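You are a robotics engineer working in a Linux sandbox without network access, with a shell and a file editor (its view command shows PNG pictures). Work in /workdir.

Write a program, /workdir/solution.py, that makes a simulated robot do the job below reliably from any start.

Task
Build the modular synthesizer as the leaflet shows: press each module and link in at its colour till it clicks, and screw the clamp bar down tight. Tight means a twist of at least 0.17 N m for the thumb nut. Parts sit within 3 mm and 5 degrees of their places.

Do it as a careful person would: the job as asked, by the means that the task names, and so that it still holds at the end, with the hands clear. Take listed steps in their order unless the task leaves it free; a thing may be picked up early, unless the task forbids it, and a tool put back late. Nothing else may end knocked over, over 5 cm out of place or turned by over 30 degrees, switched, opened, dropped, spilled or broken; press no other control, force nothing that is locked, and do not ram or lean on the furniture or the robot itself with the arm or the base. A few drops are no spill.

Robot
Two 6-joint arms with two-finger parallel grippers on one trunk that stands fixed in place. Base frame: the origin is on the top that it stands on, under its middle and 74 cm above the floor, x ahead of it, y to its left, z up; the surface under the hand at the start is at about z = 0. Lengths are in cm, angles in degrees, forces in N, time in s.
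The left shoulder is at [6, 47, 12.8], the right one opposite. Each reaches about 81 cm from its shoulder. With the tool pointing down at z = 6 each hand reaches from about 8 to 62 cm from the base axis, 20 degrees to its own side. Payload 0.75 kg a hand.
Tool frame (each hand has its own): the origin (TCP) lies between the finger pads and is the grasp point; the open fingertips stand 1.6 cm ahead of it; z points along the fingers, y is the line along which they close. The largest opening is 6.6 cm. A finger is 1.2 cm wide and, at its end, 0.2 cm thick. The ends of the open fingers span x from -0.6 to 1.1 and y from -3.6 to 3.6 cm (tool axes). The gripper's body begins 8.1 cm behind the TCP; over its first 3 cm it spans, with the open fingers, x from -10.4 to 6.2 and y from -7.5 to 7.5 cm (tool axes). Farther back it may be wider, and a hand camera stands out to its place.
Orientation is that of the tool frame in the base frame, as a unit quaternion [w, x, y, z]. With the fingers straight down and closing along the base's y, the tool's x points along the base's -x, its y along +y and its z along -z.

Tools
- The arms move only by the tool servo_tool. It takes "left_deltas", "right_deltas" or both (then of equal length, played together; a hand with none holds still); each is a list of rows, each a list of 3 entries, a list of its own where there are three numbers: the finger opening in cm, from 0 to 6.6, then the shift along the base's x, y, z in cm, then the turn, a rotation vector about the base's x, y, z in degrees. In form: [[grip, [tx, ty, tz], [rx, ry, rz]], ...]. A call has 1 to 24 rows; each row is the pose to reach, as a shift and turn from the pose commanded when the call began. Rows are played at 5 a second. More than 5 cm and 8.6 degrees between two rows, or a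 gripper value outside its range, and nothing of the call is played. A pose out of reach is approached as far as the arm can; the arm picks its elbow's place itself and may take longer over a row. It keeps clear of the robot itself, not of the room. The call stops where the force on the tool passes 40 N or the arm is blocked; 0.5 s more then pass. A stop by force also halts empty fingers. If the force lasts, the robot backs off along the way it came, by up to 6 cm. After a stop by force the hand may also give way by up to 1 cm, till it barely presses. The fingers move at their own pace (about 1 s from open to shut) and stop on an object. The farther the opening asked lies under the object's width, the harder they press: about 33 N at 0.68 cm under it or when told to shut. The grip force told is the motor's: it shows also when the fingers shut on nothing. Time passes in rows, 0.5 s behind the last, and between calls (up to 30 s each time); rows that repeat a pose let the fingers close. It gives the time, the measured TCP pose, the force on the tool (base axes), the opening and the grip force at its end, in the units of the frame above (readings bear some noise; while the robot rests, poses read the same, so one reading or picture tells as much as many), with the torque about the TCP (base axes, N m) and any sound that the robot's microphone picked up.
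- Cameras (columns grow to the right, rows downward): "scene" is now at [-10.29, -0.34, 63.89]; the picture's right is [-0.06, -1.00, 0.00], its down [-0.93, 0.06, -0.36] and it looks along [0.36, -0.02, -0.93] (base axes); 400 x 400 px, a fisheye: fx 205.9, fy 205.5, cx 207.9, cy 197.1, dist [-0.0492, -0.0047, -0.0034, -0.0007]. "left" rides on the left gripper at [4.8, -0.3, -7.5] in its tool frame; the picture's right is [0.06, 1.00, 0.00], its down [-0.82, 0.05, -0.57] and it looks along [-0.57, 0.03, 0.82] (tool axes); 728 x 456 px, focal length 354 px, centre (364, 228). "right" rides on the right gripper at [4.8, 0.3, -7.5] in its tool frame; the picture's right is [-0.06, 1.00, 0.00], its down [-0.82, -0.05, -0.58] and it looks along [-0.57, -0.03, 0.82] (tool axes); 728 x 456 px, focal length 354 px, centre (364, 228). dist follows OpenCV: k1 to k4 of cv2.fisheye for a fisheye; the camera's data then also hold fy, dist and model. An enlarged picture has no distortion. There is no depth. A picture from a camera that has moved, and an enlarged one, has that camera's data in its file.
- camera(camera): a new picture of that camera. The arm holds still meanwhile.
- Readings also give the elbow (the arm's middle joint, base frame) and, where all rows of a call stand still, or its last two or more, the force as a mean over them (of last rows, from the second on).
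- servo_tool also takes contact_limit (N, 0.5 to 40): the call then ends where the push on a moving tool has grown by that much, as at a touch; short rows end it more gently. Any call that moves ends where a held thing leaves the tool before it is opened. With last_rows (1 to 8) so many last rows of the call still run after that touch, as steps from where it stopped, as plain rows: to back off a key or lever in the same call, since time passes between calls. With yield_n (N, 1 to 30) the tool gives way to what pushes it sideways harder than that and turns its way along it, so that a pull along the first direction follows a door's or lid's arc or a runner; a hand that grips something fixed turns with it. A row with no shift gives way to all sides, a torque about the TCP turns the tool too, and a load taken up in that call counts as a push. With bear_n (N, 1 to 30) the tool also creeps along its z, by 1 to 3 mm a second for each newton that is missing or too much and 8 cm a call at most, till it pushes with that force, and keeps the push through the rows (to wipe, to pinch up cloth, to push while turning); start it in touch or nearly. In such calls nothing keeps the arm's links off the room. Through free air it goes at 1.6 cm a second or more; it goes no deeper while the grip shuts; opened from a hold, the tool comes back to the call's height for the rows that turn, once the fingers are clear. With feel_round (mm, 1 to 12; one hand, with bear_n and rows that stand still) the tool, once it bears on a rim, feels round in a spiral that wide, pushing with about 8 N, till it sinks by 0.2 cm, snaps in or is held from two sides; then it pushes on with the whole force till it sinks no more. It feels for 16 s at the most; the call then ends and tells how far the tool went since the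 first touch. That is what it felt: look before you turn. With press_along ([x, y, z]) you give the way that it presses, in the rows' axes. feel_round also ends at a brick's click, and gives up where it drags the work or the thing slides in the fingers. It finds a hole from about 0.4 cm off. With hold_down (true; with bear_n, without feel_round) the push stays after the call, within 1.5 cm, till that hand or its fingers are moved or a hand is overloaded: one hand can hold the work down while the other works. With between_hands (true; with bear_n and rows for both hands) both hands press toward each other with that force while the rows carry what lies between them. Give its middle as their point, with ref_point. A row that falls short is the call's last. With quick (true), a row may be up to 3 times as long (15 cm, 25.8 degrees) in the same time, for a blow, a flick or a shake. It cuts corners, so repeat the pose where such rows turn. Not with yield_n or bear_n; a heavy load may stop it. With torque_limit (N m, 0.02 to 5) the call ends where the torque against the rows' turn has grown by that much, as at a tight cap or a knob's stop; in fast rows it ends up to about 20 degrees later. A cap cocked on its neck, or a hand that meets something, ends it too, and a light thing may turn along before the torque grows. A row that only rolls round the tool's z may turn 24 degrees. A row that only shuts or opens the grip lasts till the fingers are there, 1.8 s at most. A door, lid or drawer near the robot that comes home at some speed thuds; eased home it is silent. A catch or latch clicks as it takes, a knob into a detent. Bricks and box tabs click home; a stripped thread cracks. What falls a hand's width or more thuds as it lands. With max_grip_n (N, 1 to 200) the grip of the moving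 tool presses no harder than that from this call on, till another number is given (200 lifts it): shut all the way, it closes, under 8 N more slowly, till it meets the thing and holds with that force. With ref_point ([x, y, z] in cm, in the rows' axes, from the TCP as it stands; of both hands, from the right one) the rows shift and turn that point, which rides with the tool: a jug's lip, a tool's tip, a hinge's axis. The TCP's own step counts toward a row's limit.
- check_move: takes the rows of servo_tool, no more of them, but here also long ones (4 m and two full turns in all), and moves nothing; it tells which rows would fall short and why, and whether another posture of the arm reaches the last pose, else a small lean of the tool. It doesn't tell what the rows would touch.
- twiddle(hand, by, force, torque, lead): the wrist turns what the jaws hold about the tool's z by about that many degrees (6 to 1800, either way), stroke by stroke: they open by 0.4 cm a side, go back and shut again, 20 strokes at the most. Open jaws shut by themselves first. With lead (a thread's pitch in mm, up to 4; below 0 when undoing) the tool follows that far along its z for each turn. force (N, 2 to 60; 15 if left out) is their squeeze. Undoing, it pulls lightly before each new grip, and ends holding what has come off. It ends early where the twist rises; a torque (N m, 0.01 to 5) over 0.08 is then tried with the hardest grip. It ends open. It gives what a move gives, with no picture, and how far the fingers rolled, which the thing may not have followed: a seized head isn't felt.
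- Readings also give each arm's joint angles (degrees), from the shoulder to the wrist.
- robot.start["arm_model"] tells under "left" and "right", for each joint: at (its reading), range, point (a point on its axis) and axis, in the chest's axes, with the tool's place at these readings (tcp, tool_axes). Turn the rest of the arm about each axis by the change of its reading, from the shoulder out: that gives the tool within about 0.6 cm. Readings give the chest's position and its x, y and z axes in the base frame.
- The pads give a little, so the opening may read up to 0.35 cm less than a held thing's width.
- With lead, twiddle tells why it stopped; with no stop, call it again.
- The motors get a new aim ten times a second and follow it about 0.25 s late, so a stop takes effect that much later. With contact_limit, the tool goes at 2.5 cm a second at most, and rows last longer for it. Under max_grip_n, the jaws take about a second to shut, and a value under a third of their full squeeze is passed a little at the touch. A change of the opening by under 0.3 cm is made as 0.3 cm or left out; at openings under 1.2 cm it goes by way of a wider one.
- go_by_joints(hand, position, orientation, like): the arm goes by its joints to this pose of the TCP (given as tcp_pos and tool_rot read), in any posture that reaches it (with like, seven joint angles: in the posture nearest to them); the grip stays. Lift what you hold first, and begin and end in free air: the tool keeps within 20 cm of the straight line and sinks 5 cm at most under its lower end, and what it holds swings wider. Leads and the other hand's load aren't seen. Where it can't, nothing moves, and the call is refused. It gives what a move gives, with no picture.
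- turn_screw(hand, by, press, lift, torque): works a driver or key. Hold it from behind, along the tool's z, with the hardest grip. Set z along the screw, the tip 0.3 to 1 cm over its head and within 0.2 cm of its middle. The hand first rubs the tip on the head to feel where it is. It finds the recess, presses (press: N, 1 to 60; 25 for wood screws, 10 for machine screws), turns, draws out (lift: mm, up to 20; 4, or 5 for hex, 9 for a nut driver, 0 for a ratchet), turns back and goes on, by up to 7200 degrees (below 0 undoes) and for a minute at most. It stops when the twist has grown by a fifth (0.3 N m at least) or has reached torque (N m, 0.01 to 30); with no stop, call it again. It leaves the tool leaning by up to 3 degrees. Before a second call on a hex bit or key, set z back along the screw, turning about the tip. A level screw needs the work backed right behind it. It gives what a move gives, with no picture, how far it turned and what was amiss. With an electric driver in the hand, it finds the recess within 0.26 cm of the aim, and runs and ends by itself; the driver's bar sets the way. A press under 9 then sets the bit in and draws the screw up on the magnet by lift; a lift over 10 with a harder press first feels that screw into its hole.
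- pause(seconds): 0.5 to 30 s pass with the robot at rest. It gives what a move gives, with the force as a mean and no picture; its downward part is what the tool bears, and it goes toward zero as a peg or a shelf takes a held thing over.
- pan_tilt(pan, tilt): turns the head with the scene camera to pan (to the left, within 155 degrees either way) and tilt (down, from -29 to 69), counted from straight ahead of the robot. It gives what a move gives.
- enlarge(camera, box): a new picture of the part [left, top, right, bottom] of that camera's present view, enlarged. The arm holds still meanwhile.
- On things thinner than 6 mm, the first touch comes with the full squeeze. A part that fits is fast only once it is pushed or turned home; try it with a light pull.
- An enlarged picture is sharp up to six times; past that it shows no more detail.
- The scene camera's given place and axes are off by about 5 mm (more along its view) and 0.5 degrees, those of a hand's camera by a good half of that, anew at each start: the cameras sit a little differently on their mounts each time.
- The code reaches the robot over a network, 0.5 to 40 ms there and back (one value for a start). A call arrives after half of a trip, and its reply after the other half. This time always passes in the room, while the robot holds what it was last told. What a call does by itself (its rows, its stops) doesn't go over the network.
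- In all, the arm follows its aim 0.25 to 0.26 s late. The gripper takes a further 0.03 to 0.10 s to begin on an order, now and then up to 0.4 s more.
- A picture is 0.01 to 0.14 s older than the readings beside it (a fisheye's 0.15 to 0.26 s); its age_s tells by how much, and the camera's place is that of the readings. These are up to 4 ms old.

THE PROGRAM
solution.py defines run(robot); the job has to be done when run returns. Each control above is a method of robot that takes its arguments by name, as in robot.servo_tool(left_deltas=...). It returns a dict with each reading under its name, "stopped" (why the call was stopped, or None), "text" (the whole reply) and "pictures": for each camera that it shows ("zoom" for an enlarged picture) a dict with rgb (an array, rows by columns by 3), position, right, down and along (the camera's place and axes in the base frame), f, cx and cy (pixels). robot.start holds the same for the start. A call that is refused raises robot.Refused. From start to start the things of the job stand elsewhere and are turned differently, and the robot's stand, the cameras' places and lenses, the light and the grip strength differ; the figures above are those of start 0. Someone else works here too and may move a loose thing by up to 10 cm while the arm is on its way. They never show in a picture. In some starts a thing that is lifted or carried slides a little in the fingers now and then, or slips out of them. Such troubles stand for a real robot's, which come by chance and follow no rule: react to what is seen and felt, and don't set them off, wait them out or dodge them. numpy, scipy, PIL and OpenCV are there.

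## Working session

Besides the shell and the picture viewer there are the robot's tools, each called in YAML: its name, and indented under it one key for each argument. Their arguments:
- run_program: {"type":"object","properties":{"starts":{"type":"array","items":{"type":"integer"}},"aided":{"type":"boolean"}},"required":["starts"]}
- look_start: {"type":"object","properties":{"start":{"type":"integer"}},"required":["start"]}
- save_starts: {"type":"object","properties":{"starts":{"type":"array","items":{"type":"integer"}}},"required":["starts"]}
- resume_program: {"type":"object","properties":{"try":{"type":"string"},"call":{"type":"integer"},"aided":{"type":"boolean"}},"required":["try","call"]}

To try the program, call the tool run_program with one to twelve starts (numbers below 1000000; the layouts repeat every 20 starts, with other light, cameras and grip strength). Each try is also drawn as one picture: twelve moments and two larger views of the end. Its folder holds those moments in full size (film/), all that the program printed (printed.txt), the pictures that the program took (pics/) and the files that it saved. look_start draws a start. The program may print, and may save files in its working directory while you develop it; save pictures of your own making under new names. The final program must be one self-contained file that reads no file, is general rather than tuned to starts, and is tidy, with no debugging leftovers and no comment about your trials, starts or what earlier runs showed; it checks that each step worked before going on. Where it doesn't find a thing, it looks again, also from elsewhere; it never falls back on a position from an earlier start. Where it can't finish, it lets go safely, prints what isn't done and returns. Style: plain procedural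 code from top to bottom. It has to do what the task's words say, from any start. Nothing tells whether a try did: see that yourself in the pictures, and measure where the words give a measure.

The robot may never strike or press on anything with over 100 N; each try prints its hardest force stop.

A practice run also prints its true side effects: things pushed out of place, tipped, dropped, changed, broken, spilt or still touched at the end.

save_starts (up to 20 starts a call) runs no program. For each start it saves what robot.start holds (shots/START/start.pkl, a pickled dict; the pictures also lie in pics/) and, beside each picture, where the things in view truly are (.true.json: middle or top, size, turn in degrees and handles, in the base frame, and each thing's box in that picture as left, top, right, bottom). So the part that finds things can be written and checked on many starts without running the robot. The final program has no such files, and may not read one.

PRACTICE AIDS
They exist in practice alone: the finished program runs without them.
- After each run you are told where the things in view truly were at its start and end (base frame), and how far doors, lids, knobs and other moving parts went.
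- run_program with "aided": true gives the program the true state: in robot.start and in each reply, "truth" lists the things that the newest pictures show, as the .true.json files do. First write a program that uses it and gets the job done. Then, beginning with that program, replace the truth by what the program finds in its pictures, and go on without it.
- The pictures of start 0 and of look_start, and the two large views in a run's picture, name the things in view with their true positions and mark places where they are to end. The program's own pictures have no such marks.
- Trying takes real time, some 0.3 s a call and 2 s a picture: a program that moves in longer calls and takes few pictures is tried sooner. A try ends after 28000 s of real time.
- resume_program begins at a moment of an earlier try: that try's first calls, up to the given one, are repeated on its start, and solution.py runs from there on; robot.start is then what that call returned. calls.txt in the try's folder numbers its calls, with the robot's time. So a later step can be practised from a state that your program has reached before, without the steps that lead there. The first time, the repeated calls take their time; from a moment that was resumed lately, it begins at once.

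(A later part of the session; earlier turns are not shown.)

```bash
cd /workdir; cat dev/g_plan.py dev/h_handle.py
```

```text
# ---------------------------------------------------------------- planning grasps

STAND_OFF = 3.0
SIDE_ROOM = 1.0
MOVE_COST = 3.0
# kind: how far above its seat a part is let go, and how far it has to be lifted to come clear
LET_GO = {"module": 1.4, "link": 0.4, "nut": 0.7, "bar": 0.15}
HOVER = {"module": 2.6, "link": 0.9, "nut": 1.3, "bar": 2.9}
LIFT = {"module": 4.0, "link": 2.5, "nut": 2.5, "bar": 3.5}
# kind: how much wider than the part the fingers open at its seat
LET_GO_ROOM = {"module": 0.5, "link": 0.3, "nut": 0.5, "bar": 0.5}


def holds_about(centre, across, width, leans, depths, cost=0.0, inward=-UP, offset=0.25):
    """Ways to pinch a part across an axis, leaning about that axis, with the tips at these depths past a centre."""
    holds, across = [], np.array(across, float)
    for lean, depth, side in itertools.product(leans, depths, (1, -1)):
        pose, along = shift(*centre), turn(*across * lean)[:3, :3] @ inward
        pose[:3, :3] = np.column_stack([np.cross(across * side, along), across * side, along])
        holds.append(SimpleNamespace(pose=pose @ shift(-offset, 0, depth - 1.6), width=width, lean=lean,
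                                     cost=cost + 1.5 * (depths[0] - depth)))
    return holds


def either_way(*angles):
    return sorted({sign * a for a in angles for sign in (-1, 1)})


X, Y = np.eye(3)[:2]
HOLDS = {
    "module": (holds_about((0, 0, 1.9), X, 1.2, either_way(0, 15, 30), (1.05,))
               + holds_about((0, 0, 1.9), Y, 3.0, either_way(0, 20, 32, 40, 48, 58, 70, 82), (0.9,), 0.2)
               + [hold for inward in (X, -X) for hold in
                  holds_about((0, -2.8, -1.6), UP, 3.7, either_way(0, 20), (0.3,), 1.2, inward)]),
    "link": (holds_about((0, 0, 1.0), Y, 1.22, (0, 20, 45, 70), (0.5,))
             + holds_about((0, 0, 0.85), X, 3.0, (0, 20, 32, 40, 48, 58), (0.4, 0.17, -0.05, -0.28), 0.2)
             + holds_about((0, 0, 0.85), X, 3.0, (72, 90, 110, 130, 160), (0.4, 0.17, 0.0), 0.2)
             + holds_about((0, 0, 0.9), UP, 1.8, either_way(0, 20), (0.05, -0.15), 1.5, Y, 0.3)),
    "nut": (holds_about((0, 0, 1.03), Y, 2.5, (0,), (0.6, 0.3), offset=0.0)
            + holds_about((0, 0, 1.03), Y, 2.5, (22, 35, 45, 55, 90), (0.5, 0.3), 0.2)
            + holds_about((0, 0, 0.75), Y, 2.5, (125, 135, 145, 160, 180), (0.5, 0.3, 0.15), 0.2)),
    "bar": [hold for x in either_way(0, 2.5, 5) for hold in
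            holds_about((x, 0, 0.45), Y, 1.4, either_way(0, 15, 30), (0.3,), 0.2 * abs(x))],
}


def open_stops(world, part):
    """Poses in which a part can be set down on the way: level, clear of other things and spread over the table."""
    others, stops = standing(world, part)[1:], []
    spots = np.array([(x, y, floor(world, (x, y, 0))) for x in np.arange(11, 41, 2.0) for y in np.arange(-38, 38.1, 2.0)])
    space = clearance(others[1:], spots + (0, 0, 1.2), 9.0)
    rests = {"module": (0, 1, 2), "nut": (0, 2)}.get(part.kind, (0,))
    for rest, yaw in itertools.product([RESTS[part.kind][k] for k in rests], range(0, 360, 30)):
        if part.kind == "nut" and rest[2, 2] > 0.99 and yaw:
            continue
        skin, chosen = apply(resting(part, rest, yaw, (0, 0, 0)), part.skin), []
        outer = skin[ConvexHull(skin[:, :2]).vertices]
        corners = np.concatenate([outer[:, :2] + 0.8 * unit(outer[:, :2]), np.full((len(outer), 1), 0.3)], axis=1)
        for index in np.argsort(np.abs(spots[:, 1]) / 30 - np.minimum(space, 4 + part.span / 3), kind="stable"):
            spot = spots[index]
            if len(chosen) >= 14 or space[index] < 2.5:
                break
            if any(size(spot - other) < 4 + abs(spot[1]) / 4 for other in chosen):
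                continue
            below = clearance([world.table, world.board], corners + spot)
            if np.ptp(below) < 0.05 and clearance(others[1:], skin + spot).min() > 1.2:
                chosen.append(spot)
        stops += [resting(part, rest, yaw, spot) for spot in chosen]
    return stops


def hand_poses(part, pose):
    """Tool poses for each hold and each look-alike turn of a part."""
    return pose @ np.array(ALIKE[part.kind])[None] @ np.array([hold.pose for hold in HOLDS[part.kind]])[:, None]


def rough_costs(world, part, pose):
    """For each arm, hold and look-alike turn: the cost of holding a part there, things in the way aside."""
    tools = hand_poses(part, pose)
    lean = np.degrees(np.arccos(np.clip(-tools[..., 2, 2], -1, 1)))
    corners = np.concatenate([corners for _, corners in HAND_BODY] + [block((-0.3, 0.9), both(1.5), (1.6,))])
    lowest = (tools[..., 2:3, :3] @ corners.T).min((-1, -2)) + tools[..., 2, 3]
    fine = (lean < 62) & (lowest > floor(world, pose[:3, 3]) + 0.05)
    costs = np.full((len(world.arms),) + fine.shape, np.inf)
    for arm, cost in zip(world.arms, costs):
        tool = tools[fine]
        steps = (tool, tool @ shift(z=-STAND_OFF), shift(z=LIFT[part.kind] + 1) @ tool)
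        cost[fine] = np.max([strain(joints_for(arm, step), 3) for step in steps], axis=0) + 0.6 * (lean[fine] / 45) ** 2
    return costs + np.array([hold.cost for hold in HOLDS[part.kind]])[:, None] / 2


def tightness(things, arm, tool, width):
    """A cost for how near the hand comes to things at a grasp and on its way there; endless if too near."""
    skin = hand_skin(width)
    least = room(things, arm, tool, skin)
    if least < 0 or room(things, arm, tool @ shift(z=-STAND_OFF), skin) < 0:
        return np.inf
    body = room(things, arm, tool, (skin[0][-len(BODY_SKIN):], skin[1][-len(BODY_SKIN):]))
    return 0.8 * max(0.0, 1 - body) + (0.0 if room(things, arm, shift(z=2) @ tool, skin) > 0 else np.inf)


def suits_seat(part, hold):
    """A nut is brought to its stud by a hand that stands over it, ready to turn it."""
    return part.kind != "nut" or hold.lean == 0


def plan(world, part, goal, tried=()):
    """The cheapest chain of moves to the goal, each an arm, a hold, the pose taken from and the pose brought to.

    Tool poses like those that have been tried already cost more.
    """
    things, holds, stops = standing(world, part), HOLDS[part.kind], [part.pose, goal]
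    costs = np.array([rough_costs(world, part, pose) for pose in stops])
    costs[1][:, [not suits_seat(part, hold) for hold in holds]] = np.inf
    for tool in tried:
        costs[0] += 1.5 * (np.abs(inverse(tool) @ hand_poses(part, part.pose) - np.eye(4)) < (0.25, 0.25, 0.25, 2)).all((-1, -2))
    checked, best = set(), costs.min(-1).reshape(2, -1)
    while True:
        chains, reach, back = [], np.where(np.arange(len(stops)) == 0, 0.0, np.inf), []
        for count in range(1, 5):
            taken = reach[:, None] + best
            put = taken.min(0) + best + MOVE_COST
            back.append((taken.argmin(0), put.argmin(1)))
            reach = put.min(1)
            chains.append((reach[1], count))
            reach[:2] = np.inf
        total, count = min(chains)
        if len(stops) == 2 and total > 2 * MOVE_COST + 1:
            stops += open_stops(world, part)
            costs = np.concatenate([costs] + [rough_costs(world, part, pose)[None] for pose in stops[2:]])
            best = costs.min(-1).reshape(len(stops), -1)
            if len(stops) > 2:
                continue
        if not np.isfinite(total):
            return None
        moves, end, sound = [], 1, True
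        for sources, keys in back[count - 1::-1]:
            key = keys[end]
            arm, hold = divmod(key, len(holds))
            poses = []
            for stop in (sources[key], end):
                twin = costs[stop, arm, hold].argmin()
                poses.append(stops[stop] @ ALIKE[part.kind][twin])
                if sound and (stop, key, twin) not in checked:
                    checked.add((stop, key, twin))
                    width = holds[hold].width + (LET_GO_ROOM[part.kind] if stop == 1 else SIDE_ROOM)
                    extra = tightness(things, world.arms[arm], poses[-1] @ holds[hold].pose, width)
                    costs[stop, arm, hold, twin] += extra
                    best[stop, key], sound = costs[stop, arm, hold].min(), extra == 0
            moves.insert(0, SimpleNamespace(arm=world.arms[arm], hold=holds[hold], start=poses[0], end=poses[1]))
            end = sources[key]
        if sound:
            return moves

# ---------------------------------------------------------------- picking up and putting down

# kind: a part that stops this far above its place has caught on an edge; from this height on it is in far enough
CAUGHT = {"module": 1.0, "link": 0.12, "nut": 0.3, "bar": 0.45}
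ENOUGH = {"module": 0.0, "link": 0.05, "nut": -0.3, "bar": -0.15}
# Shifts for further tries: along the hand camera's view, where it judges worst, and across it.
ASIDE = ((0, 0), (0, 0), (0.18, 0), (-0.18, 0), (0, 0.18), (0, -0.18), (0.36, 0), (-0.36, 0),
         (0.2, 0.2), (-0.2, -0.2), (0.2, -0.2), (-0.2, 0.2), (0.55, 0), (-0.55, 0))


def holding(arm):
    return arm.hold.width - 0.45 < arm.width < arm.hold.width + 0.3


def sight(world, arm, thing):
    """Look, and make sure that the hand's load is still in it and that a thing is where it was."""
    look(world, arm, thing)
    if arm.load and not (holding(arm) and arm.load.match + 0.3 * arm.load.likeness > 0.5):
        raise Mishap("it has slipped in the fingers")
    if thing and thing.sighted > 25 and thing.match < 0.35:
        raise Mishap(f"the {thing.name} isn't where it was")


def home_in(world, arm, thing, goal):
    """Bring the tool to goal(), a pose that depends on what the camera sees, till a look confirms it."""
    for _ in range(4):
        sight(world, arm, thing)
        if off_by(arm, goal()) < 0.15:
            return
        settle(world, arm, goal())


def centred(carried, hold):
    """Closing fingers turn a part square to their pads and push it to the middle."""
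    due = inverse(hold.pose)
    return moved(due, gap(due, carried) * (1, 0, 1, 0, 1, 0))


def pick(world, part, move):
    arm, part.pose = move.arm, move.start
    arm.hold, before = move.hold, move.hold.pose @ shift(z=-STAND_OFF)
    call_up(world, arm)
    fingers(world, arm, arm.hold.width + SIDE_ROOM)
    travel(world, arm, part.pose @ before)
    home_in(world, arm, part, lambda: part.pose @ before)
    straight(world, arm, part.pose @ arm.hold.pose @ shift(z=-0.5))
    settle(world, arm, part.pose @ arm.hold.pose, 0.1, 3)
    fingers(world, arm, 0)
    if not holding(arm):
        raise Mishap("the fingers missed it")
    arm.load, arm.carried, arm.origin = part, centred(inverse(arm.pose) @ part.pose, arm.hold), arm.pose
    straight(world, arm, shift(z=LIFT[part.kind]) @ arm.pose)
    sight(world, arm, None)


def let_go(world, arm, play_cm=0.5):
    """Open the fingers just enough and draw them away."""
    arm.load = None
    if arm.grip < arm.width - 0.2:
        fingers(world, arm, arm.width + play_cm + 0.12, touching=True)
    straight(world, arm, arm.pose @ shift(z=-STAND_OFF))


def set_down(world, arm, tool):
    """Lay the load on the table, with the hand at about this pose."""
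    travel(world, arm, shift(z=3.5) @ tool)
    settle(world, arm, shift(z=1.5) @ tool, 0.3)
    lower(world, arm, tool, 1.5, -0.5)
    let_go(world, arm)


def put_back(world, arm):
    """Lay the load down as it was taken, at the nearest free place."""
    things, skin = standing(world), hand_skin(arm.width + SIDE_ROOM)
    for step in sorted(itertools.product(range(-21, 22, 3), repeat=2), key=size):
        tool = shift(*step) @ arm.origin
        points = apply(tool @ arm.carried, arm.load.skin)
        floors = [floor(world, point) for point in points[ConvexHull(points[:, :2]).vertices]]
        drop = floors[0] - points[:, 2].min()
        tool, points = shift(z=drop) @ tool, points + drop * UP
        if (np.ptp(floors) == 0 and points[:, 0].min() > 4 and clearance(things[2:], points).min() > 1.0
                and clearance(things[:2], points).min() > -0.1 and room(things, arm, shift(z=0.4) @ tool, skin) > 0
                and all(np.isfinite(strain(joints_for(arm, shift(z=z) @ tool), 1)) for z in (0, 3.5))):
            return set_down(world, arm, tool)
    set_down(world, arm, arm.origin)


def insert(world, arm, place):
    """Lower the load into a place in the case; where it catches on an edge, lift it and try a little aside."""
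    def tool(height):
        return shift(z=height) @ world.case.pose @ place @ inverse(arm.carried)

    kind = arm.load.kind
    travel(world, arm, tool(LIFT[kind] + 2))
    home_in(world, arm, world.case, lambda: tool(LIFT[kind]))
    for aside in ASIDE:
        if room(standing(world), arm, tool(0.3), hand_skin(arm.width)) < -0.2:
            raise Mishap("it sits askew in the fingers")
        settle(world, arm, tool(HOVER[kind]), 0.3)
        home_in(world, arm, world.case, lambda: tool(HOVER[kind]))
        ahead = turn(z=heading((arm.pose @ arm.mount)[:3, 2]))
        aim = shift(*apply(ahead, (*aside, 0)) - misjudged(world, arm)) @ tool(0)
        settle(world, arm, shift(z=HOVER[kind] - 0.25) @ aim, 0.07, 4)
        world.clicked = False
        if lower(world, arm, aim, HOVER[kind] - 0.25, -0.5, 1.6 * CAUGHT[kind], ENOUGH[kind]) < CAUGHT[kind]:
            return
    raise Mishap("it won't go in")


def carry(world, part, tried):
    """Bring a part into its seat, by way of other places where it has to be taken anew; the hand keeps hold."""
    for _ in range(6):
        locate(world, part)
        moves = plan(world, part, world.case.pose @ shift(z=LET_GO[part.kind]) @ part.seat, tried)
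        if not moves:
            raise Mishap("no hand can take it as it lies")
        arm, end, place = moves[0].arm, moves[0].end, inverse(world.case.pose) @ moves[0].end
        tried.append(moves[0].start @ moves[0].hold.pose)
        pick(world, part, moves[0])
        if len(moves) > 1:
            set_down(world, arm, end @ inverse(arm.carried))
            continue
        if part.kind == "nut":
            renew_command(world, arm)
            tool = end @ arm.hold.pose
            place = place @ turn(z=joints_for(arm, tool)[5] - turning_range(world, arm, tool)[0])
        part.arm = arm
        return insert(world, arm, place)
    raise Mishap("it keeps lying awkwardly")
```

```bash
cd /workdir; cat dev/h2_fasten.py dev/i_job.py; cat tools/vis.py tools/surv.py
```

```text
# ---------------------------------------------------------------- pressing and screwing

THREAD, LEAD = 0.58, 0.1  # how far a nut has to go down its stud, and how far it goes in a turn
TIGHT, AIMED_TWIST, RESISTING = 0.17, 0.25, 0.07  # N m


def confirm(world, arm, part):
    """Make sure by a look that a part sits in its seat."""
    part.pose = seat = world.case.pose @ part.seat
    look(world, arm, part)
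    if part.sighted < 10:
        look_at(world, middle(part), 16, focus=part)
    if part.match < 0.4 or size(gap(seat, part.pose)[:3]) > 0.45 or angle(seat[:3, 2], part.pose[:3, 2]) > 5:
        raise Mishap("it doesn't sit right")


def press(world, part):
    """Push a part home with the shut fingertips, harder and harder till it clicks."""
    top, options = apply(shift(z=LET_GO[part.kind]) @ part.seat, (0, 0, part.shape.high[2])), []
    for arm, yaw in itertools.product(world.arms, range(0, 360, 90)):
        place = shift(*top) @ turn(z=yaw) @ DOWN @ shift(-0.3, 0, -1.6)
        tool = world.case.pose @ place
        spare = room(standing(world, part), arm, tool, hand_skin(0))
        cost = max(strain(joints_for(arm, shift(z=z) @ tool), 2) for z in (0, 3)) + size(arm.pose[:3, 3] - tool[:3, 3]) / 100
        options.append((cost + (spare < 0.1) * (5 - spare), arm, place))
    cost, arm, place = min(options, key=lambda entry: entry[0])
    if not np.isfinite(cost):
        raise Mishap("neither hand can stand over it")
    call_up(world, arm)
    fingers(world, arm, 0)
    travel(world, arm, shift(z=3.0) @ world.case.pose @ place)
    home_in(world, arm, world.case, lambda: shift(z=2.0) @ world.case.pose @ place)
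    sight(world, arm, part)
    tool = world.case.pose @ place
    settle(world, arm, shift(z=1.3) @ tool)
    lower(world, arm, tool, 1.3, -LET_GO[part.kind] - 0.5)
    for force in range(9, 33 if part.was_home else 46, 3):
        if world.clicked or arm.pose[2, 3] < tool[2, 3] - LET_GO[part.kind] - 0.6 or bear_down(world, arm, tool, force):
            break
    straight(world, arm, shift(z=2.0) @ tool)
    if not (world.clicked or part.was_home):
        raise Mishap("it didn't click")
    confirm(world, arm, part)


def turning_range(world, arm, tool):
    """The widest span of the last joint's angle over which the hand stands clear at a nut."""
    things, skin, now = [t for t in standing(world) if t.kind != "nut"], hand_skin(3.5), joints_for(arm, tool)[5]
    angles = np.arange(LOW[5] + 4, HIGH[5] - 4, 10)
    clear = [room(things, arm, tool @ turn(z=roll - now), skin) > 0 for roll in angles]
    runs = [[roll for roll, _ in run] for free, run in itertools.groupby(zip(angles, clear), lambda entry: entry[1]) if free]
    widest = max(runs, key=len, default=[])
    if len(widest) < 5:
        raise Mishap("there is no room to turn it")
    return widest[0], widest[-1]


def roll_to(world, arm, roll):
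    """Turn the last joint alone."""
    path = np.linspace(arm.aim, np.append(arm.aim[:5], roll), int(abs(roll - arm.aim[5]) / 7) + 2)[1:]
    if play(world, arm, path, touching=True):
        raise Mishap("the wrist was stopped")


def stroke(world, part, last):
    """Turn the held nut on till the wrist is at its last angle or the nut stands; tells the hardest twist that it took.

    The twist is what the wrist's torque has beyond its usual value, which is the joint's own friction.
    Fingers that slip on a tight nut roll off it sideways.
    """
    arm, twists, free = part.arm, [0.0], part.arm.pose[:2, 3]
    slacken(world, arm)
    while arm.aim[5] < last - 1 and np.mean(twists[-2:]) < AIMED_TWIST and sum(twist > RESISTING for twist in twists) < 10:
        step = min(4 if max(twists[-3:]) > RESISTING else 18, last - arm.aim[5])
        roll_to(world, arm, arm.aim[5] + step)
        part.turned += step
        part.torques.append(arm.torque[2])
        twists.append(arm.torque[2] - np.median(part.torques[:30]))
        if max(twists) < RESISTING:
            free = arm.pose[:2, 3]
        if not holding(arm) or (max(twists) > 1.5 * RESISTING and size(arm.pose[:2, 3] - free) > 0.45):
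            break
    return max(np.convolve(twists, (0.5, 0.5)))


def start_thread(world, part):
    """Give a nut that has just been set on its stud the first stroke."""
    arm = part.arm
    part.hold, part.turned, part.torques, arm.load = arm.hold, 0.0, [], None
    stroke(world, part, turning_range(world, arm, arm.pose)[1])


def screw(world, part):
    """Run a nut down its stud, stroke by stroke, till it takes more than the twist that is asked for."""
    def tool(roll):
        part.pose = world.case.pose @ part.seat @ shift(z=max(THREAD - LEAD * part.turned / 360, 0))
        pose = part.pose @ part.hold.pose
        return pose @ turn(z=roll - joints_for(arm, pose)[5])

    arm, twists, opening = part.arm, [], part.hold.width + SIDE_ROOM
    first, last = turning_range(world, arm, tool(0))
    call_up(world, arm)
    arm.hold = part.hold
    fingers(world, arm, opening)
    travel(world, arm, shift(z=STAND_OFF) @ tool(first))
    renew_command(world, arm)
    home_in(world, arm, world.case, lambda: shift(z=2) @ tool(first))
    settle(world, arm, tool(first))
    for _ in range(int(3200 / (last - first))):
        home_in(world, arm, world.case, lambda: tool(first))
        fingers(world, arm, 0, touching=True)
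        if not holding(arm):
            raise Mishap("the fingers missed it")
        twists.append(stroke(world, part, last))
        if twists[-1] >= AIMED_TWIST or sum(twist > TIGHT for twist in twists) > 2:
            break
        fingers(world, arm, opening, touching=True)
        roll_to(world, arm, first)
        arm.aim = arm.joints
    let_go(world, arm)
    if max(twists) < TIGHT:
        raise Mishap("it doesn't get tight")
    confirm(world, arm, part)

# ---------------------------------------------------------------- the job


def connect(robot):
    """The robot, the things that stand fixed and the parts, whose places aren't known yet."""
    world = SimpleNamespace(robot=robot, arms=[], clutter=[], clicked=False, popped=False,
                            head=SimpleNamespace(tint=np.ones(3)))
    for name in ("left", "right"):
        shoulder = np.add(robot.start["chest position"], robot.start["arm_model"][name]["point"][1])
        world.arms.append(SimpleNamespace(name=name, shoulder=shoulder, errors=np.zeros(9), doubt=np.diag(ERRORS_AT_START ** 2),
                                          way=np.zeros(6), grip=OPEN, load=None, tint=np.ones(3)))
    take(world, robot.start)
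    for arm in world.arms:
        arm.aim = arm.looked_at = arm.joints
        arm.command = solve(arm, shift(*arm.pose[:3, 3] + 0.6 * UP) @ DOWN)
        arm.mount = inverse(arm.pose) @ camera_pose(robot.start["pictures"][arm.name])
    world.table = new_thing("table", "table", [("table", block((-15, 62), both(72), (-20, 0)))], np.eye(4))
    world.stand = new_thing("stand", "stand", stand_solids(), np.eye(4))
    world.board = new_thing("board", "board", board_solids())
    world.leaflet = new_thing("leaflet", "leaflet", leaflet_solids())
    world.case = new_thing("case", "case", case_solids())
    world.parts = [world.case]
    seats = ([(f"{colour} module", "module", module_solids(colour), shift((bay - 1.5) * PITCH))
              for bay, colour in enumerate(MODULES)]
             + [("clamp bar", "bar", bar_solids(), shift(0, STUD_Y, PANEL))]
             + [(f"{side} thumb nut", "nut", nut_solids(), shift(x, STUD_Y, PANEL + BAR_HEIGHT))
                for side, x in zip(("left", "right"), both(STUD_X))]
             + [(f"{colour} link", "link", link_solids(colour), shift((1 - place) * PITCH, JACK_ROW, JACK_TOP))
                for place, colour in enumerate(LINKS)])
    for name, kind, solids, seat in seats:
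        world.parts.append(new_thing(name, kind, solids))
        world.parts[-1].seat = seat
    return world


def get_bearings(world):
    """Find everything from the head, then let each hand learn where it truly is."""
    for arm in world.arms:
        play(world, arm, divide(arm, [arm.joints, np.clip(arm.joints + (0, -14, 10, 0, 0, 0), LOW, HIGH)], 3.0))
    aim_head(world, 0, 62)
    view = survey(world)
    if not find_board(world, view):
        raise Mishap("the board can't be found")
    for kinds in (("case",), ("bar",), ("module",), ("link", "nut")):
        if "link" in kinds:
            find_clutter(world, view)
        for part in sorted(world.parts, key=lambda part: "white" in part.name):
            if part.kind in kinds:
                find_part(world, view, part)
    for arm in world.arms:
        for x in (9, 6, 13):
            call_up(world, arm)
            travel(world, arm, shift(x, 0.47 * arm.shoulder[1], 18) @ DOWN)
            if find_mount(world, arm):
                break
        for distance, skip in ((30, 0), (22, 3)):
            look_at(world, middle(world.case) + 2 * UP, distance, skip, [arm])


def in_seat(world, part):
    """Whether a close look shows a part in its seat, be it not yet home."""
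    known, part.pose = part.pose, world.case.pose @ shift(z=LET_GO[part.kind] / 2) @ part.seat
    view = look_at(world, middle(part), 13 + 0.5 * part.span)
    for height in (LET_GO[part.kind], 0):
        part.pose = world.case.pose @ shift(z=height) @ part.seat
        fit([view], standing(world), [part], [(part, doubt_of(part))])
        tell_ends(world, view, part)
        merit(world, view, part)
        miss = gap(world.case.pose @ part.seat, part.pose)
        if seen_well(part) and size(miss[:2]) < 0.4 and miss[2] < LET_GO[part.kind] + 0.25 and size(miss[3:]) < 10:
            return True
    part.pose = known
    return False


def recover(world):
    """After a mishap: draw back, look over the table anew and lay down what a hand still holds."""
    for arm in world.arms:
        if arm.load and not holding(arm):
            arm.load.pose, arm.load = None, None
        if arm.load and room(standing(world), arm, arm.pose, load_skin(arm)) < 1.0:
            straight(world, arm, shift(z=LIFT[arm.load.kind]) @ arm.pose)
        elif not arm.load and room(standing(world), arm, arm.pose, hand_skin(arm.width)) < 1.0:
            let_go(world, arm)
    review(world, survey(world))
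    for arm in world.arms:
        if arm.load:
            put_back(world, arm)


def fit_part(world, part):
    """Bring a part to its seat and fasten it there, beginning anew after a mishap; tells whether that worked."""
    tried, placed, world.clicked = [], part.was_home, False
    for attempt in range(8):
        try:
            if attempt:
                recover(world)
            if not (placed and in_seat(world, part)):
                placed = part.was_home = False
                carry(world, part, tried)
                placed = True
                if part.kind == "nut":
                    start_thread(world, part)
                let_go(world, part.arm, LET_GO_ROOM[part.kind])
            if part.kind == "nut":
                screw(world, part)
            elif part.kind == "bar":
                confirm(world, part.arm, part)
            else:
                press(world, part)
            return True
        except (Mishap, world.robot.Refused) as trouble:
            print(f"{part.name}: {trouble}")
    return False


def mark(world, part, fitted):
    """A fitted part counts as one with the case."""
    part.fitted, part.was_home, part.pose = fitted, True, world.case.pose @ part.seat
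    world.case.solids = case_solids() + [(colour, apply(other.seat, corners)) for other in world.parts if other.fitted
                                         for colour, corners in other.solids if colour != "tin"]
    world.case.shape = shape(world.case.solids)


def assemble(world):
    """Fit the parts in the leaflet's order; after a pop, those of the same kind are pressed home once more."""
    for _ in range(3 * len(world.parts)):
        part = next((part for part in world.parts[1:] if not part.fitted), None)
        if part is None:
            return
        if not fit_part(world, part):
            return recover(world)
        for other in world.parts:
            if world.popped and other.fitted and other.kind == part.kind != "nut":
                mark(world, other, False)
        mark(world, part, True)
        world.popped = False


def run(robot):
    world = connect(robot)
    try:
        get_bearings(world)
        assemble(world)
        for arm in world.arms:
            park(world, arm)
    except (Mishap, robot.Refused) as trouble:
        print(f"Stopped: {trouble}")
    left = [part.name for part in world.parts[1:] if not part.fitted]
    print("Not done: " + ", ".join(left) if left else "All parts are fitted.")
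import os; os.environ['OMP_NUM_THREADS']='1'; os.environ['OPENBLAS_NUM_THREADS']='1'
import pickle,sys,json,time,copy,glob
sys.path.insert(0,'/workdir/tools')
from mont import mont
for f in ['/workdir/dev/a_geom.py','/workdir/dev/a2_parts.py']+sorted(glob.glob('/workdir/dev/[b-y]*_*.py')): exec(open(f).read())
np.set_printoptions(precision=2,suppress=True,linewidth=160)
def cam_pose(p): return camera_pose(p)
def read_pose(o,h):
    q=o[h+'_tool_rot']; T=np.eye(4); T[:3,:3]=Rotation.from_quat([*q[1:],q[0]]).as_matrix(); T[:3,3]=o[h+'_tcp_pos']; return T
def load_pic(f):
    p=json.load(open(f[:-4]+'.json')); p['rgb']=cv2.imread(f)[...,::-1].copy(); return p
def mkview(p,body=None,mount=np.eye(4),tint=np.ones(3)):
    return develop(p,body or SimpleNamespace(pose=cam_pose(p)),mount,tint)
def draw(view,things,wanted=None,scale=1,spacing=4):
    o=outline(view,things,wanted or things,spacing)
    im=cv2.resize(view.rgb.clip(0,255).astype(np.uint8),None,fx=scale,fy=scale,interpolation=cv2.INTER_CUBIC)
    for u in o.pixels:
        x,y=np.round((u+.5)*scale-.5).astype(int); im[y,x]=(0,255,255); im[min(y+1,len(im)-1),x]=(0,255,255)
    return im
def mkworld(s=0):
    return connect(SimpleNamespace(start=pickle.load(open(f'/workdir/shots/{s}/start.pkl','rb'))))
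def truth_of(L,name):
    key={'case':'synthesizer case','board':'board','leaflet':'leaflet'}.get(name,'nut' if 'nut' in name else name.split()[0]+(' shorting' if 'link' in name else ' '))
    return list({tuple(t['centre']):t for l in L for t in (l.get('truth') or []) if key in t['name']}.values())
from crop import raw
def state(run,call,pic=True):
    """world and view as they were after the look at this call"""
    w=mkworld(int(run.split('start')[1])%20); f=open(f'/workdir/runs/{run}/states.pkl','rb')
    while True:
        s=pickle.load(f)
        if s['call']>=call: break
    w.board.pose,w.leaflet.pose=s['board'],s['leaflet']; w.clutter=[new_thing('heap','heap',c,np.eye(4)) for c in s['clutter']]
    for a,e,j in zip(w.arms,s['errors'],s['joints']): a.errors=e; a.joints=a.aim=j; a.pose=pose_at(a,j)
    arm=w.arms[s['arm']=='right']; arm.mount,arm.width,arm.tint=s['mount'],s['width'],s['tint']
    for p in w.parts:
        p.pose,fitted=s['parts'][p.name]
        if fitted: mark(w,p,True)
        if p.name==s['load']: arm.load=p; arm.carried=inverse(arm.pose)@p.pose
    v=develop(load_pic(raw(run,s['call'])),arm,arm.mount,arm.tint); v.riders=[(shape(finger_solids(FINGER_SHADE,arm.width)),np.eye(4))]
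    return w,arm,v
exec(open('/workdir/tools/vis.py').read())
def survey_of(run, k=0):
    s=int(run.split('start')[1])%20
    w=mkworld(s)
    fs=sorted(glob.glob(f'/workdir/runs/{run}/pics/*_zoom.png'))
    sc=sorted(glob.glob(f'/workdir/runs/{run}/pics/*_scene.png'))[1]
    w.head.lens=load_pic(sc); w.head.pose=camera_pose(w.head.lens)
    pic=stitch([load_pic(f) for f in fs[k:k+6]])
    w.head.tint=colour_cast(pic['rgb'],w.head.tint)
    return w, develop(pic,w.head,np.eye(4),w.head.tint)
```

```bash
cd /workdir; cat dev/b_see.py dev/c_kin.py
```

```text
# ---------------------------------------------------------------- pictures

# colour: hue, its tolerance, least and most saturation, least and most brightness
COLOURS = (
    ("green", 136, 18, 0.17, 0.6, 22, 150), ("table", 33, 4, 0.26, 0.5, 80, 300), ("wood", 20, 5, 0.25, 0.58, 20, 125),
    ("black", 0, 180, -1, 0.16, -50, 65), ("hole", 0, 180, -1, 2, -50, 65), ("steel", 0, 180, -1, 0.14, 70, 300),
    ("tin", 0, 180, -1, 0.15, 30, 300), ("white", 0, 180, -1, 0.14, 80, 300), ("white", 50, 45, -1, 0.21, 55, 300),
    ("orange", 23, 5, 0.6, 2, 45, 300), ("purple", 273, 14, 0.25, 2, 30, 300), ("pink", 337, 10, 0.3, 0.62, 50, 300),
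    ("red", 358, 7, 0.55, 2, 50, 300), ("yellow", 45, 5, 0.6, 2, 85, 300), ("blue", 222, 12, 0.4, 2, 40, 300),
    ("brass", 39, 7, 0.56, 2, 40, 300),
)
LAYERS = {name: index for index, name in enumerate([*dict.fromkeys(row[0] for row in COLOURS), "any", "hidden"])}
BOARD_TINT = np.array([0.73, 1.0, 0.81])


def within(values, low, high, soft):
    return np.clip((np.minimum(values - low, high - values) + soft) / soft, 0, 1)


def develop(picture, body, mount, tint):
    """A view: the picture with its camera and, for each pixel, how like each colour it is."""
    rgb = cv2.GaussianBlur(picture["rgb"].astype(np.float32), (0, 0), 0.7)
    hue, full, bright = cv2.split(cv2.cvtColor(rgb / tint.astype(np.float32), cv2.COLOR_RGB2HSV))
    full = full * bright / (bright + 8)
    layers = np.zeros((len(LAYERS),) + hue.shape, np.float32)
    for name, tone, spread, *limits in COLOURS:
        like = (within((hue - tone + 180) % 360 - 180, -spread, spread, 7)
                * within(full, *limits[:2], 0.08) * within(bright, *limits[2:], 25))
        layers[LAYERS[name]] = np.maximum(layers[LAYERS[name]], like)
    return SimpleNamespace(rgb=rgb, layers=layers, f=picture["f"], body=body, mount=mount, riders=[],
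                           centre=np.array([picture["cx"], picture["cy"]]) - 0.5)


def colour_cast(rgb, known):
    """A camera's colour cast, told by the green board as far as it shows."""
    rgb = cv2.blur(rgb.astype(np.float32), (5, 5))
    hue, full, bright = cv2.split(cv2.cvtColor(rgb, cv2.COLOR_RGB2HSV))
    green = rgb[(np.abs(hue - 140) < 30) & (full > 0.14) & (full < 0.42) & (bright > 45)]
    if len(green) < 15000:
        return known
    tint = np.median(green / green[:, 1:2], axis=0) / BOARD_TINT
    return tint if (known == 1).all() else 0.8 * known + 0.2 * tint


def camera_of(view):
    return view.body.pose @ view.mount


def to_pixels(view, points):
    seen = apply(inverse(camera_of(view)), points)
    return seen[..., :2] / np.maximum(seen[..., 2:], 0.1) * view.f + view.centre


def to_rays(view, pixels):
    flat = (np.atleast_2d(pixels) - view.centre) / view.f
    return unit(np.column_stack([flat, np.ones(len(flat))])) @ camera_of(view)[:3, :3].T


def rim(view, thing, spacing):
    """Evenly spaced points on the outlines of a thing's solids, hidden ones included."""
    form, camera = thing.shape, camera_of(view)
    eye = apply(inverse(thing.pose), camera[:3, 3])
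    ends = form.corners[form.ends]
    facing = np.einsum("eij,ej->ei", form.normals, eye - ends[:, 0]) > 0
    edges = np.flatnonzero(facing[:, 0] != facing[:, 1])
    start, way = ends[edges, 0], ends[edges, 1] - ends[edges, 0]
    lengths = np.linalg.norm(way, axis=1) * view.f / np.linalg.norm(start + way / 2 - eye, axis=1)
    marks = np.arange(spacing / 2, lengths.sum(), spacing)
    on = np.searchsorted(lengths.cumsum(), marks)
    part = (lengths.cumsum()[on] - marks) / lengths[on]
    local, solid = start[on] + way[on] * part[:, None], form.owner[edges[on]]
    points = apply(thing.pose, local)
    pixels = to_pixels(view, points)
    along = unit(to_pixels(view, apply(thing.pose, local + 0.01 * unit(way[on]))) - pixels)
    normal = np.column_stack([along[:, 1], -along[:, 0]])
    inward = to_pixels(view, apply(thing.pose, form.middles[solid])) - pixels
    normal *= -np.sign((inward * normal).sum(1))[:, None]
    keep = ((pixels > 4) & (pixels < np.array(view.rgb.shape[1::-1]) - 5)).all(1)
    keep &= (points - camera[:3, 3]) @ camera[:3, 2] > 1.0
    return [column[keep] for column in (solid, local, points, pixels, normal)]


def render(view, things, wanted, pixels):
    """What is due at these pixels: the index of the thing (the wanted ones first), of its solid and of its colour."""
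    things = [*wanted, *(t for t in things if not any(t is w for w in wanted))]
    things += [SimpleNamespace(shape=form, pose=view.body.pose @ place) for form, place in view.riders]
    _, hit_thing, hit_solid = cast(things, camera_of(view)[:3, 3], to_rays(view, pixels))
    table = np.array([LAYERS[name] for thing in things for name in thing.shape.colours] + [LAYERS["any"]])
    first = np.cumsum([0] + [len(thing.shape.colours) for thing in things])
    return hit_thing, hit_solid, table[np.where(hit_thing < 0, -1, first[hit_thing] + hit_solid)]


def sample(view, things, thing, pose, count):
    """A grid of pixels over a thing at some pose: whether it is due there, the colour due and how like that it looks."""
    corners = to_pixels(view, apply(thing.pose, thing.shape.corners))
    low, high = np.clip([corners.min(0), corners.max(0)], 0, np.array(view.rgb.shape[1::-1]) - 1)
    pixels = np.dstack(np.meshgrid(*np.linspace(low, high, count).T)).reshape(-1, 2)
    others = [other for other in things if other is not thing]
    hit_thing, _, colour = render(view, others, [SimpleNamespace(shape=thing.shape, pose=pose)], pixels)
    x, y = np.rint(pixels).astype(int).T
    return hit_thing == 0, colour, view.layers[colour, y, x]


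def likeness(view, things, thing):
    """How well the picture shows a thing's colours where they are due, its first colour above all."""
    due, colour, like = sample(view, things, thing, thing.pose, 45)
    shown, own = due & (colour < LAYERS["any"]), due & (colour == LAYERS[thing.shape.colours[0]])
    return float(np.sqrt(like[shown].mean() * like[own].mean())) if own.any() else 0.0


def favour(view, things, thing, rival):
    """From -1 to 1: how much better a thing's pose suits the picture than a rival pose, where the two differ."""
    (_, colour, like), (_, other, unlike) = (sample(view, things, thing, pose, 100) for pose in (thing.pose, rival))
    differ = (colour != other) & (np.maximum(colour, other) < LAYERS["any"])
    return float((like - unlike)[differ].sum() / (differ.sum() + 30))


def outline(view, things, wanted, spacing=5.0):
    """Points on the visible outlines of the wanted things, with the colours due on either side."""
    rims = [rim(view, thing, spacing) for thing in wanted]
    owner = np.repeat(np.arange(len(wanted)), [len(columns[0]) for columns in rims])
    solid, local, points, pixels, normal = (np.concatenate(column) for column in zip(*rims))
    sides = np.concatenate([pixels + k * normal for k in (-0.5, -2.0, 1.0, 2.5)])
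    hit_thing, hit_solid, colour = render(view, things, wanted, sides)
    colour = colour.reshape(4, -1)
    keep = (hit_thing[:len(owner)] == owner) & (hit_solid[:len(owner)] == solid) & (colour[0] != colour[2])
    keep &= (colour[0] == colour[1]) & (colour[2] == colour[3]) & (colour != LAYERS["hidden"]).all(0)
    return SimpleNamespace(owner=owner[keep], local=local[keep], points=points[keep], pixels=pixels[keep],
                           normal=normal[keep], inner=colour[0][keep], outer=colour[2][keep])


def evidence(view, edge, pixels, depth, agreeing=0.0):
    """How well the colours change as due across these places (any leading axes, then one per outline point).

    Colours that are as due but hard to tell apart count as much as agreeing says.
    """
    height, width = view.rgb.shape[:2]
    flat, like = view.layers.reshape(-1), []
    for side in (-depth, depth):
        x, y = np.moveaxis(np.rint(pixels + side * edge.normal).astype(np.int32), -1, 0)
        at = np.clip(y, 0, height - 1) * width + np.clip(x, 0, width - 1)
        like.append([flat[at + layer * height * width] for layer in (edge.inner, edge.outer)])
    change = (np.maximum(like[0][0] - like[1][0], 0) + np.maximum(like[1][1] - like[0][1], 0)) / 2
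    return np.maximum(change, agreeing * like[0][0] * like[1][1])


def edge_candidates(view, edge, reach):
    """Along each outline point's normal: where the picture has edges, and how good they are."""
    steps = np.arange(-reach - 2, reach + 3)
    places = edge.pixels + steps[:, None, None] * edge.normal
    along = np.column_stack([edge.normal[:, 1], -edge.normal[:, 0]])
    profile = sum(cv2.remap(view.rgb, (places + k * along).astype(np.float32), None, cv2.INTER_LINEAR,
                            borderMode=cv2.BORDER_REPLICATE) for k in (-1.2, 0, 1.2)) / 3
    slope = np.linalg.norm(profile[2:] - profile[:-2], axis=2)
    before, here, after = slope[:-2], slope[1:-1], slope[2:]
    offset = steps[2:-2, None] + np.clip(0.5 * (after - before) / np.maximum(2 * here - before - after, 1e-6), -0.5, 0.5)
    strength = np.clip((here - 5) / 20, 0, 1) * ((here >= before) & (here > after))
    return offset, strength * (0.04 + evidence(view, edge, places[2:-2], 2.5, 0.3))


def fit(views, things, wanted, free, reaches=(10, 5, 3), priors=None):
    """Move the free bodies, given as (body, covariance of its pose), till the outlines meet the pictures.

    Each wanted thing is told how many of its outline points were in sight and what share of them matched.
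    """
    priors = priors or [body.pose for body, _ in free]
    stiff = block_diag(*(np.linalg.inv(doubt) for _, doubt in free))
    for reach in reaches:
        edges = [(view, outline(view, things, wanted)) for view in views]
        edges = [(view, edge, *edge_candidates(view, edge, reach)) for view, edge in edges if len(edge.owner)]
        for width in np.geomspace(reach * 0.8, max(reach / 4, 1.0), 4):
            matrix = stiff.copy()
            pull = stiff @ np.concatenate([gap(body.pose, prior) for (body, _), prior in zip(free, priors)])
            counts = np.zeros((2, len(wanted)))
            for view, edge, offset, quality in edges:
                poses = np.array([thing.pose for thing in wanted])[edge.owner]
                points = np.einsum("nij,nj->ni", poses[:, :3, :3], edge.local) + poses[:, :3, 3]
                miss = offset - ((to_pixels(view, points) - edge.pixels) * edge.normal).sum(1)
                weights = quality / (1 + (miss / width) ** 2) ** 2
                best = weights.argmax(0), np.arange(len(points))
                miss, weight = miss[best], weights[best]
                camera = camera_of(view)
                seen = apply(inverse(camera), points)
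                across = np.column_stack([edge.normal, -(edge.normal * seen[:, :2]).sum(1) / seen[:, 2]])
                across = across * (view.f / seen[:, 2:]) @ camera[:3, :3].T
                rows = []
                for body, _ in free:
                    sign = np.array([thing is body for thing in wanted])[edge.owner] * 1.0 - (view.body is body)
                    lever = np.cross(points - body.pose[:3, 3], across) * np.pi / 180
                    rows.append(np.column_stack([across, lever]) * sign[:, None])
                rows = np.column_stack(rows)
                matrix += rows.T @ (rows * weight[:, None]) / width ** 2
                pull += rows.T @ (weight * miss) / width ** 2
                counts += [np.bincount(edge.owner, w, len(wanted)) for w in (None, weight > 0.1)]
            for (body, _), step in zip(free, np.linalg.solve(matrix, pull).reshape(-1, 6)):
                body.pose = moved(body.pose, step)
    for thing, (count, good) in zip(wanted, counts.T):
        thing.sighted, thing.match = int(count), good / max(count, 1)
    return np.linalg.inv(matrix)


def rate(view, edge, changes, depth=3.0, most=240):
    """The mean evidence for an outline after each of these changes of pose (base frame)."""
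    pick = np.unique(np.linspace(0, len(edge.owner) - 1, most).astype(int))
    edge = SimpleNamespace(**{name: column[pick] for name, column in vars(edge).items()})
    changes = (inverse(camera_of(view)) @ changes).astype(np.float32)
    seen = np.swapaxes(changes[:, :3, :3] @ edge.points.T.astype(np.float32) + changes[:, :3, 3:], 1, 2)
    pixels = seen[..., :2] / np.maximum(seen[..., 2:], 0.1) * view.f + view.centre
    return evidence(view, edge, pixels, depth).mean(1)


def swivel(view, things, wanted, span, step=0.6):
    """Turn the view's body about the camera to where the outlines agree best with the picture."""
    edge, camera = outline(view, things, wanted), camera_of(view)
    if len(edge.owner) < 20:
        return
    nod = np.arange(-span, span + 0.01, step)
    spins = np.array(list(itertools.product(nod, nod, np.arange(-span, span + 0.01, 3 * step))))
    changes = np.tile(np.eye(4), (len(spins), 1, 1))
    changes[:, :3, :3] = Rotation.from_rotvec(spins, degrees=True).as_matrix()
    changes = camera @ changes @ inverse(camera)
    view.body.pose = inverse(changes[rate(view, edge, changes, 4.0).argmax()]) @ view.body.pose


# ---------------------------------------------------------------- the arms' kinematics

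DOWN = turn(y=180)
ELBOW, FOREARM, WRIST = (5.955, 0.0, 30.0), 30.0, 19.98
AXES = (2, 1, 1, 2, 1, 2)
LOW = np.array([-168.0, -98.0, 20.0, -168.0, 10.0, -169.0])
HIGH = np.array([168.0, 65.0, 173.0, 168.0, 121.0, 169.0])


def links(arm, joints):
    """Poses of the six joints, each turning about its z or y, and last of the tool."""
    steps = (shift(*arm.shoulder) @ turn(z=joints[0]), turn(y=joints[1]), shift(*ELBOW) @ turn(y=joints[2]),
             shift(z=FOREARM) @ turn(z=joints[3]), turn(y=joints[4]), turn(z=joints[5]), shift(z=WRIST))
    return list(itertools.accumulate(steps, np.matmul))


def forward(arm, joints):
    return links(arm, joints)[-1]


def jacobian(arm, joints):
    """How the tool shifts and turns for a degree of each joint."""
    *frames, tool = links(arm, joints)
    return np.column_stack([np.append(np.radians(np.cross(frame[:3, axis], tool[:3, 3] - frame[:3, 3])), frame[:3, axis])
                            for frame, axis in zip(frames, AXES)])


def solve(arm, poses):
    """Joint angles for one or many tool poses, with the elbow up; out of reach the elbow's lies under its limit."""
    x, y, z = np.moveaxis(poses[..., :3, 3] - WRIST * poses[..., :3, 2] - arm.shoulder, -1, 0)
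    upper, bend = size(ELBOW), np.arctan2(ELBOW[0], ELBOW[2])
    fold = np.arccos(np.clip((x * x + y * y + z * z - upper ** 2 - FOREARM ** 2) / (2 * upper * FOREARM), -1, 1))
    lift = np.arctan2(np.hypot(x, y), z) - np.arctan2(FOREARM * np.sin(fold), upper + FOREARM * np.cos(fold))
    waist, pitch = np.arctan2(y, x), lift + fold
    side = np.stack([-np.sin(waist), np.cos(waist), 0 * waist], -1)
    along = np.stack([np.cos(waist) * np.sin(pitch), np.sin(waist) * np.sin(pitch), np.cos(pitch)], -1)
    rest = np.stack([np.cross(side, along), side, along], -2) @ poses[..., :3, :3]
    return np.degrees(np.stack([waist, lift - bend, fold + bend, np.arctan2(rest[..., 1, 2], rest[..., 0, 2]),
                                np.arccos(np.clip(rest[..., 2, 2], -1, 1)), np.arctan2(rest[..., 2, 1], -rest[..., 2, 0])], -1))


def pose_at(arm, joints):
    """Where the tool truly is at these readings; the arm's errors are six joint offsets and a shift."""
    return shift(*arm.errors[6:]) @ forward(arm, joints + arm.errors[:6])


def joints_for(arm, poses):
    return solve(arm, shift(*-arm.errors[6:]) @ poses) - arm.errors[:6]


def strain(joints, spare=0.0):
    """A cost that rises toward the joints' limits and is endless where less than spare is left."""
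    left = np.minimum(joints - LOW, HIGH - joints).min(-1)
    return np.where(left < spare, np.inf, (np.maximum(25 - left, 0) / 25) ** 2)
```

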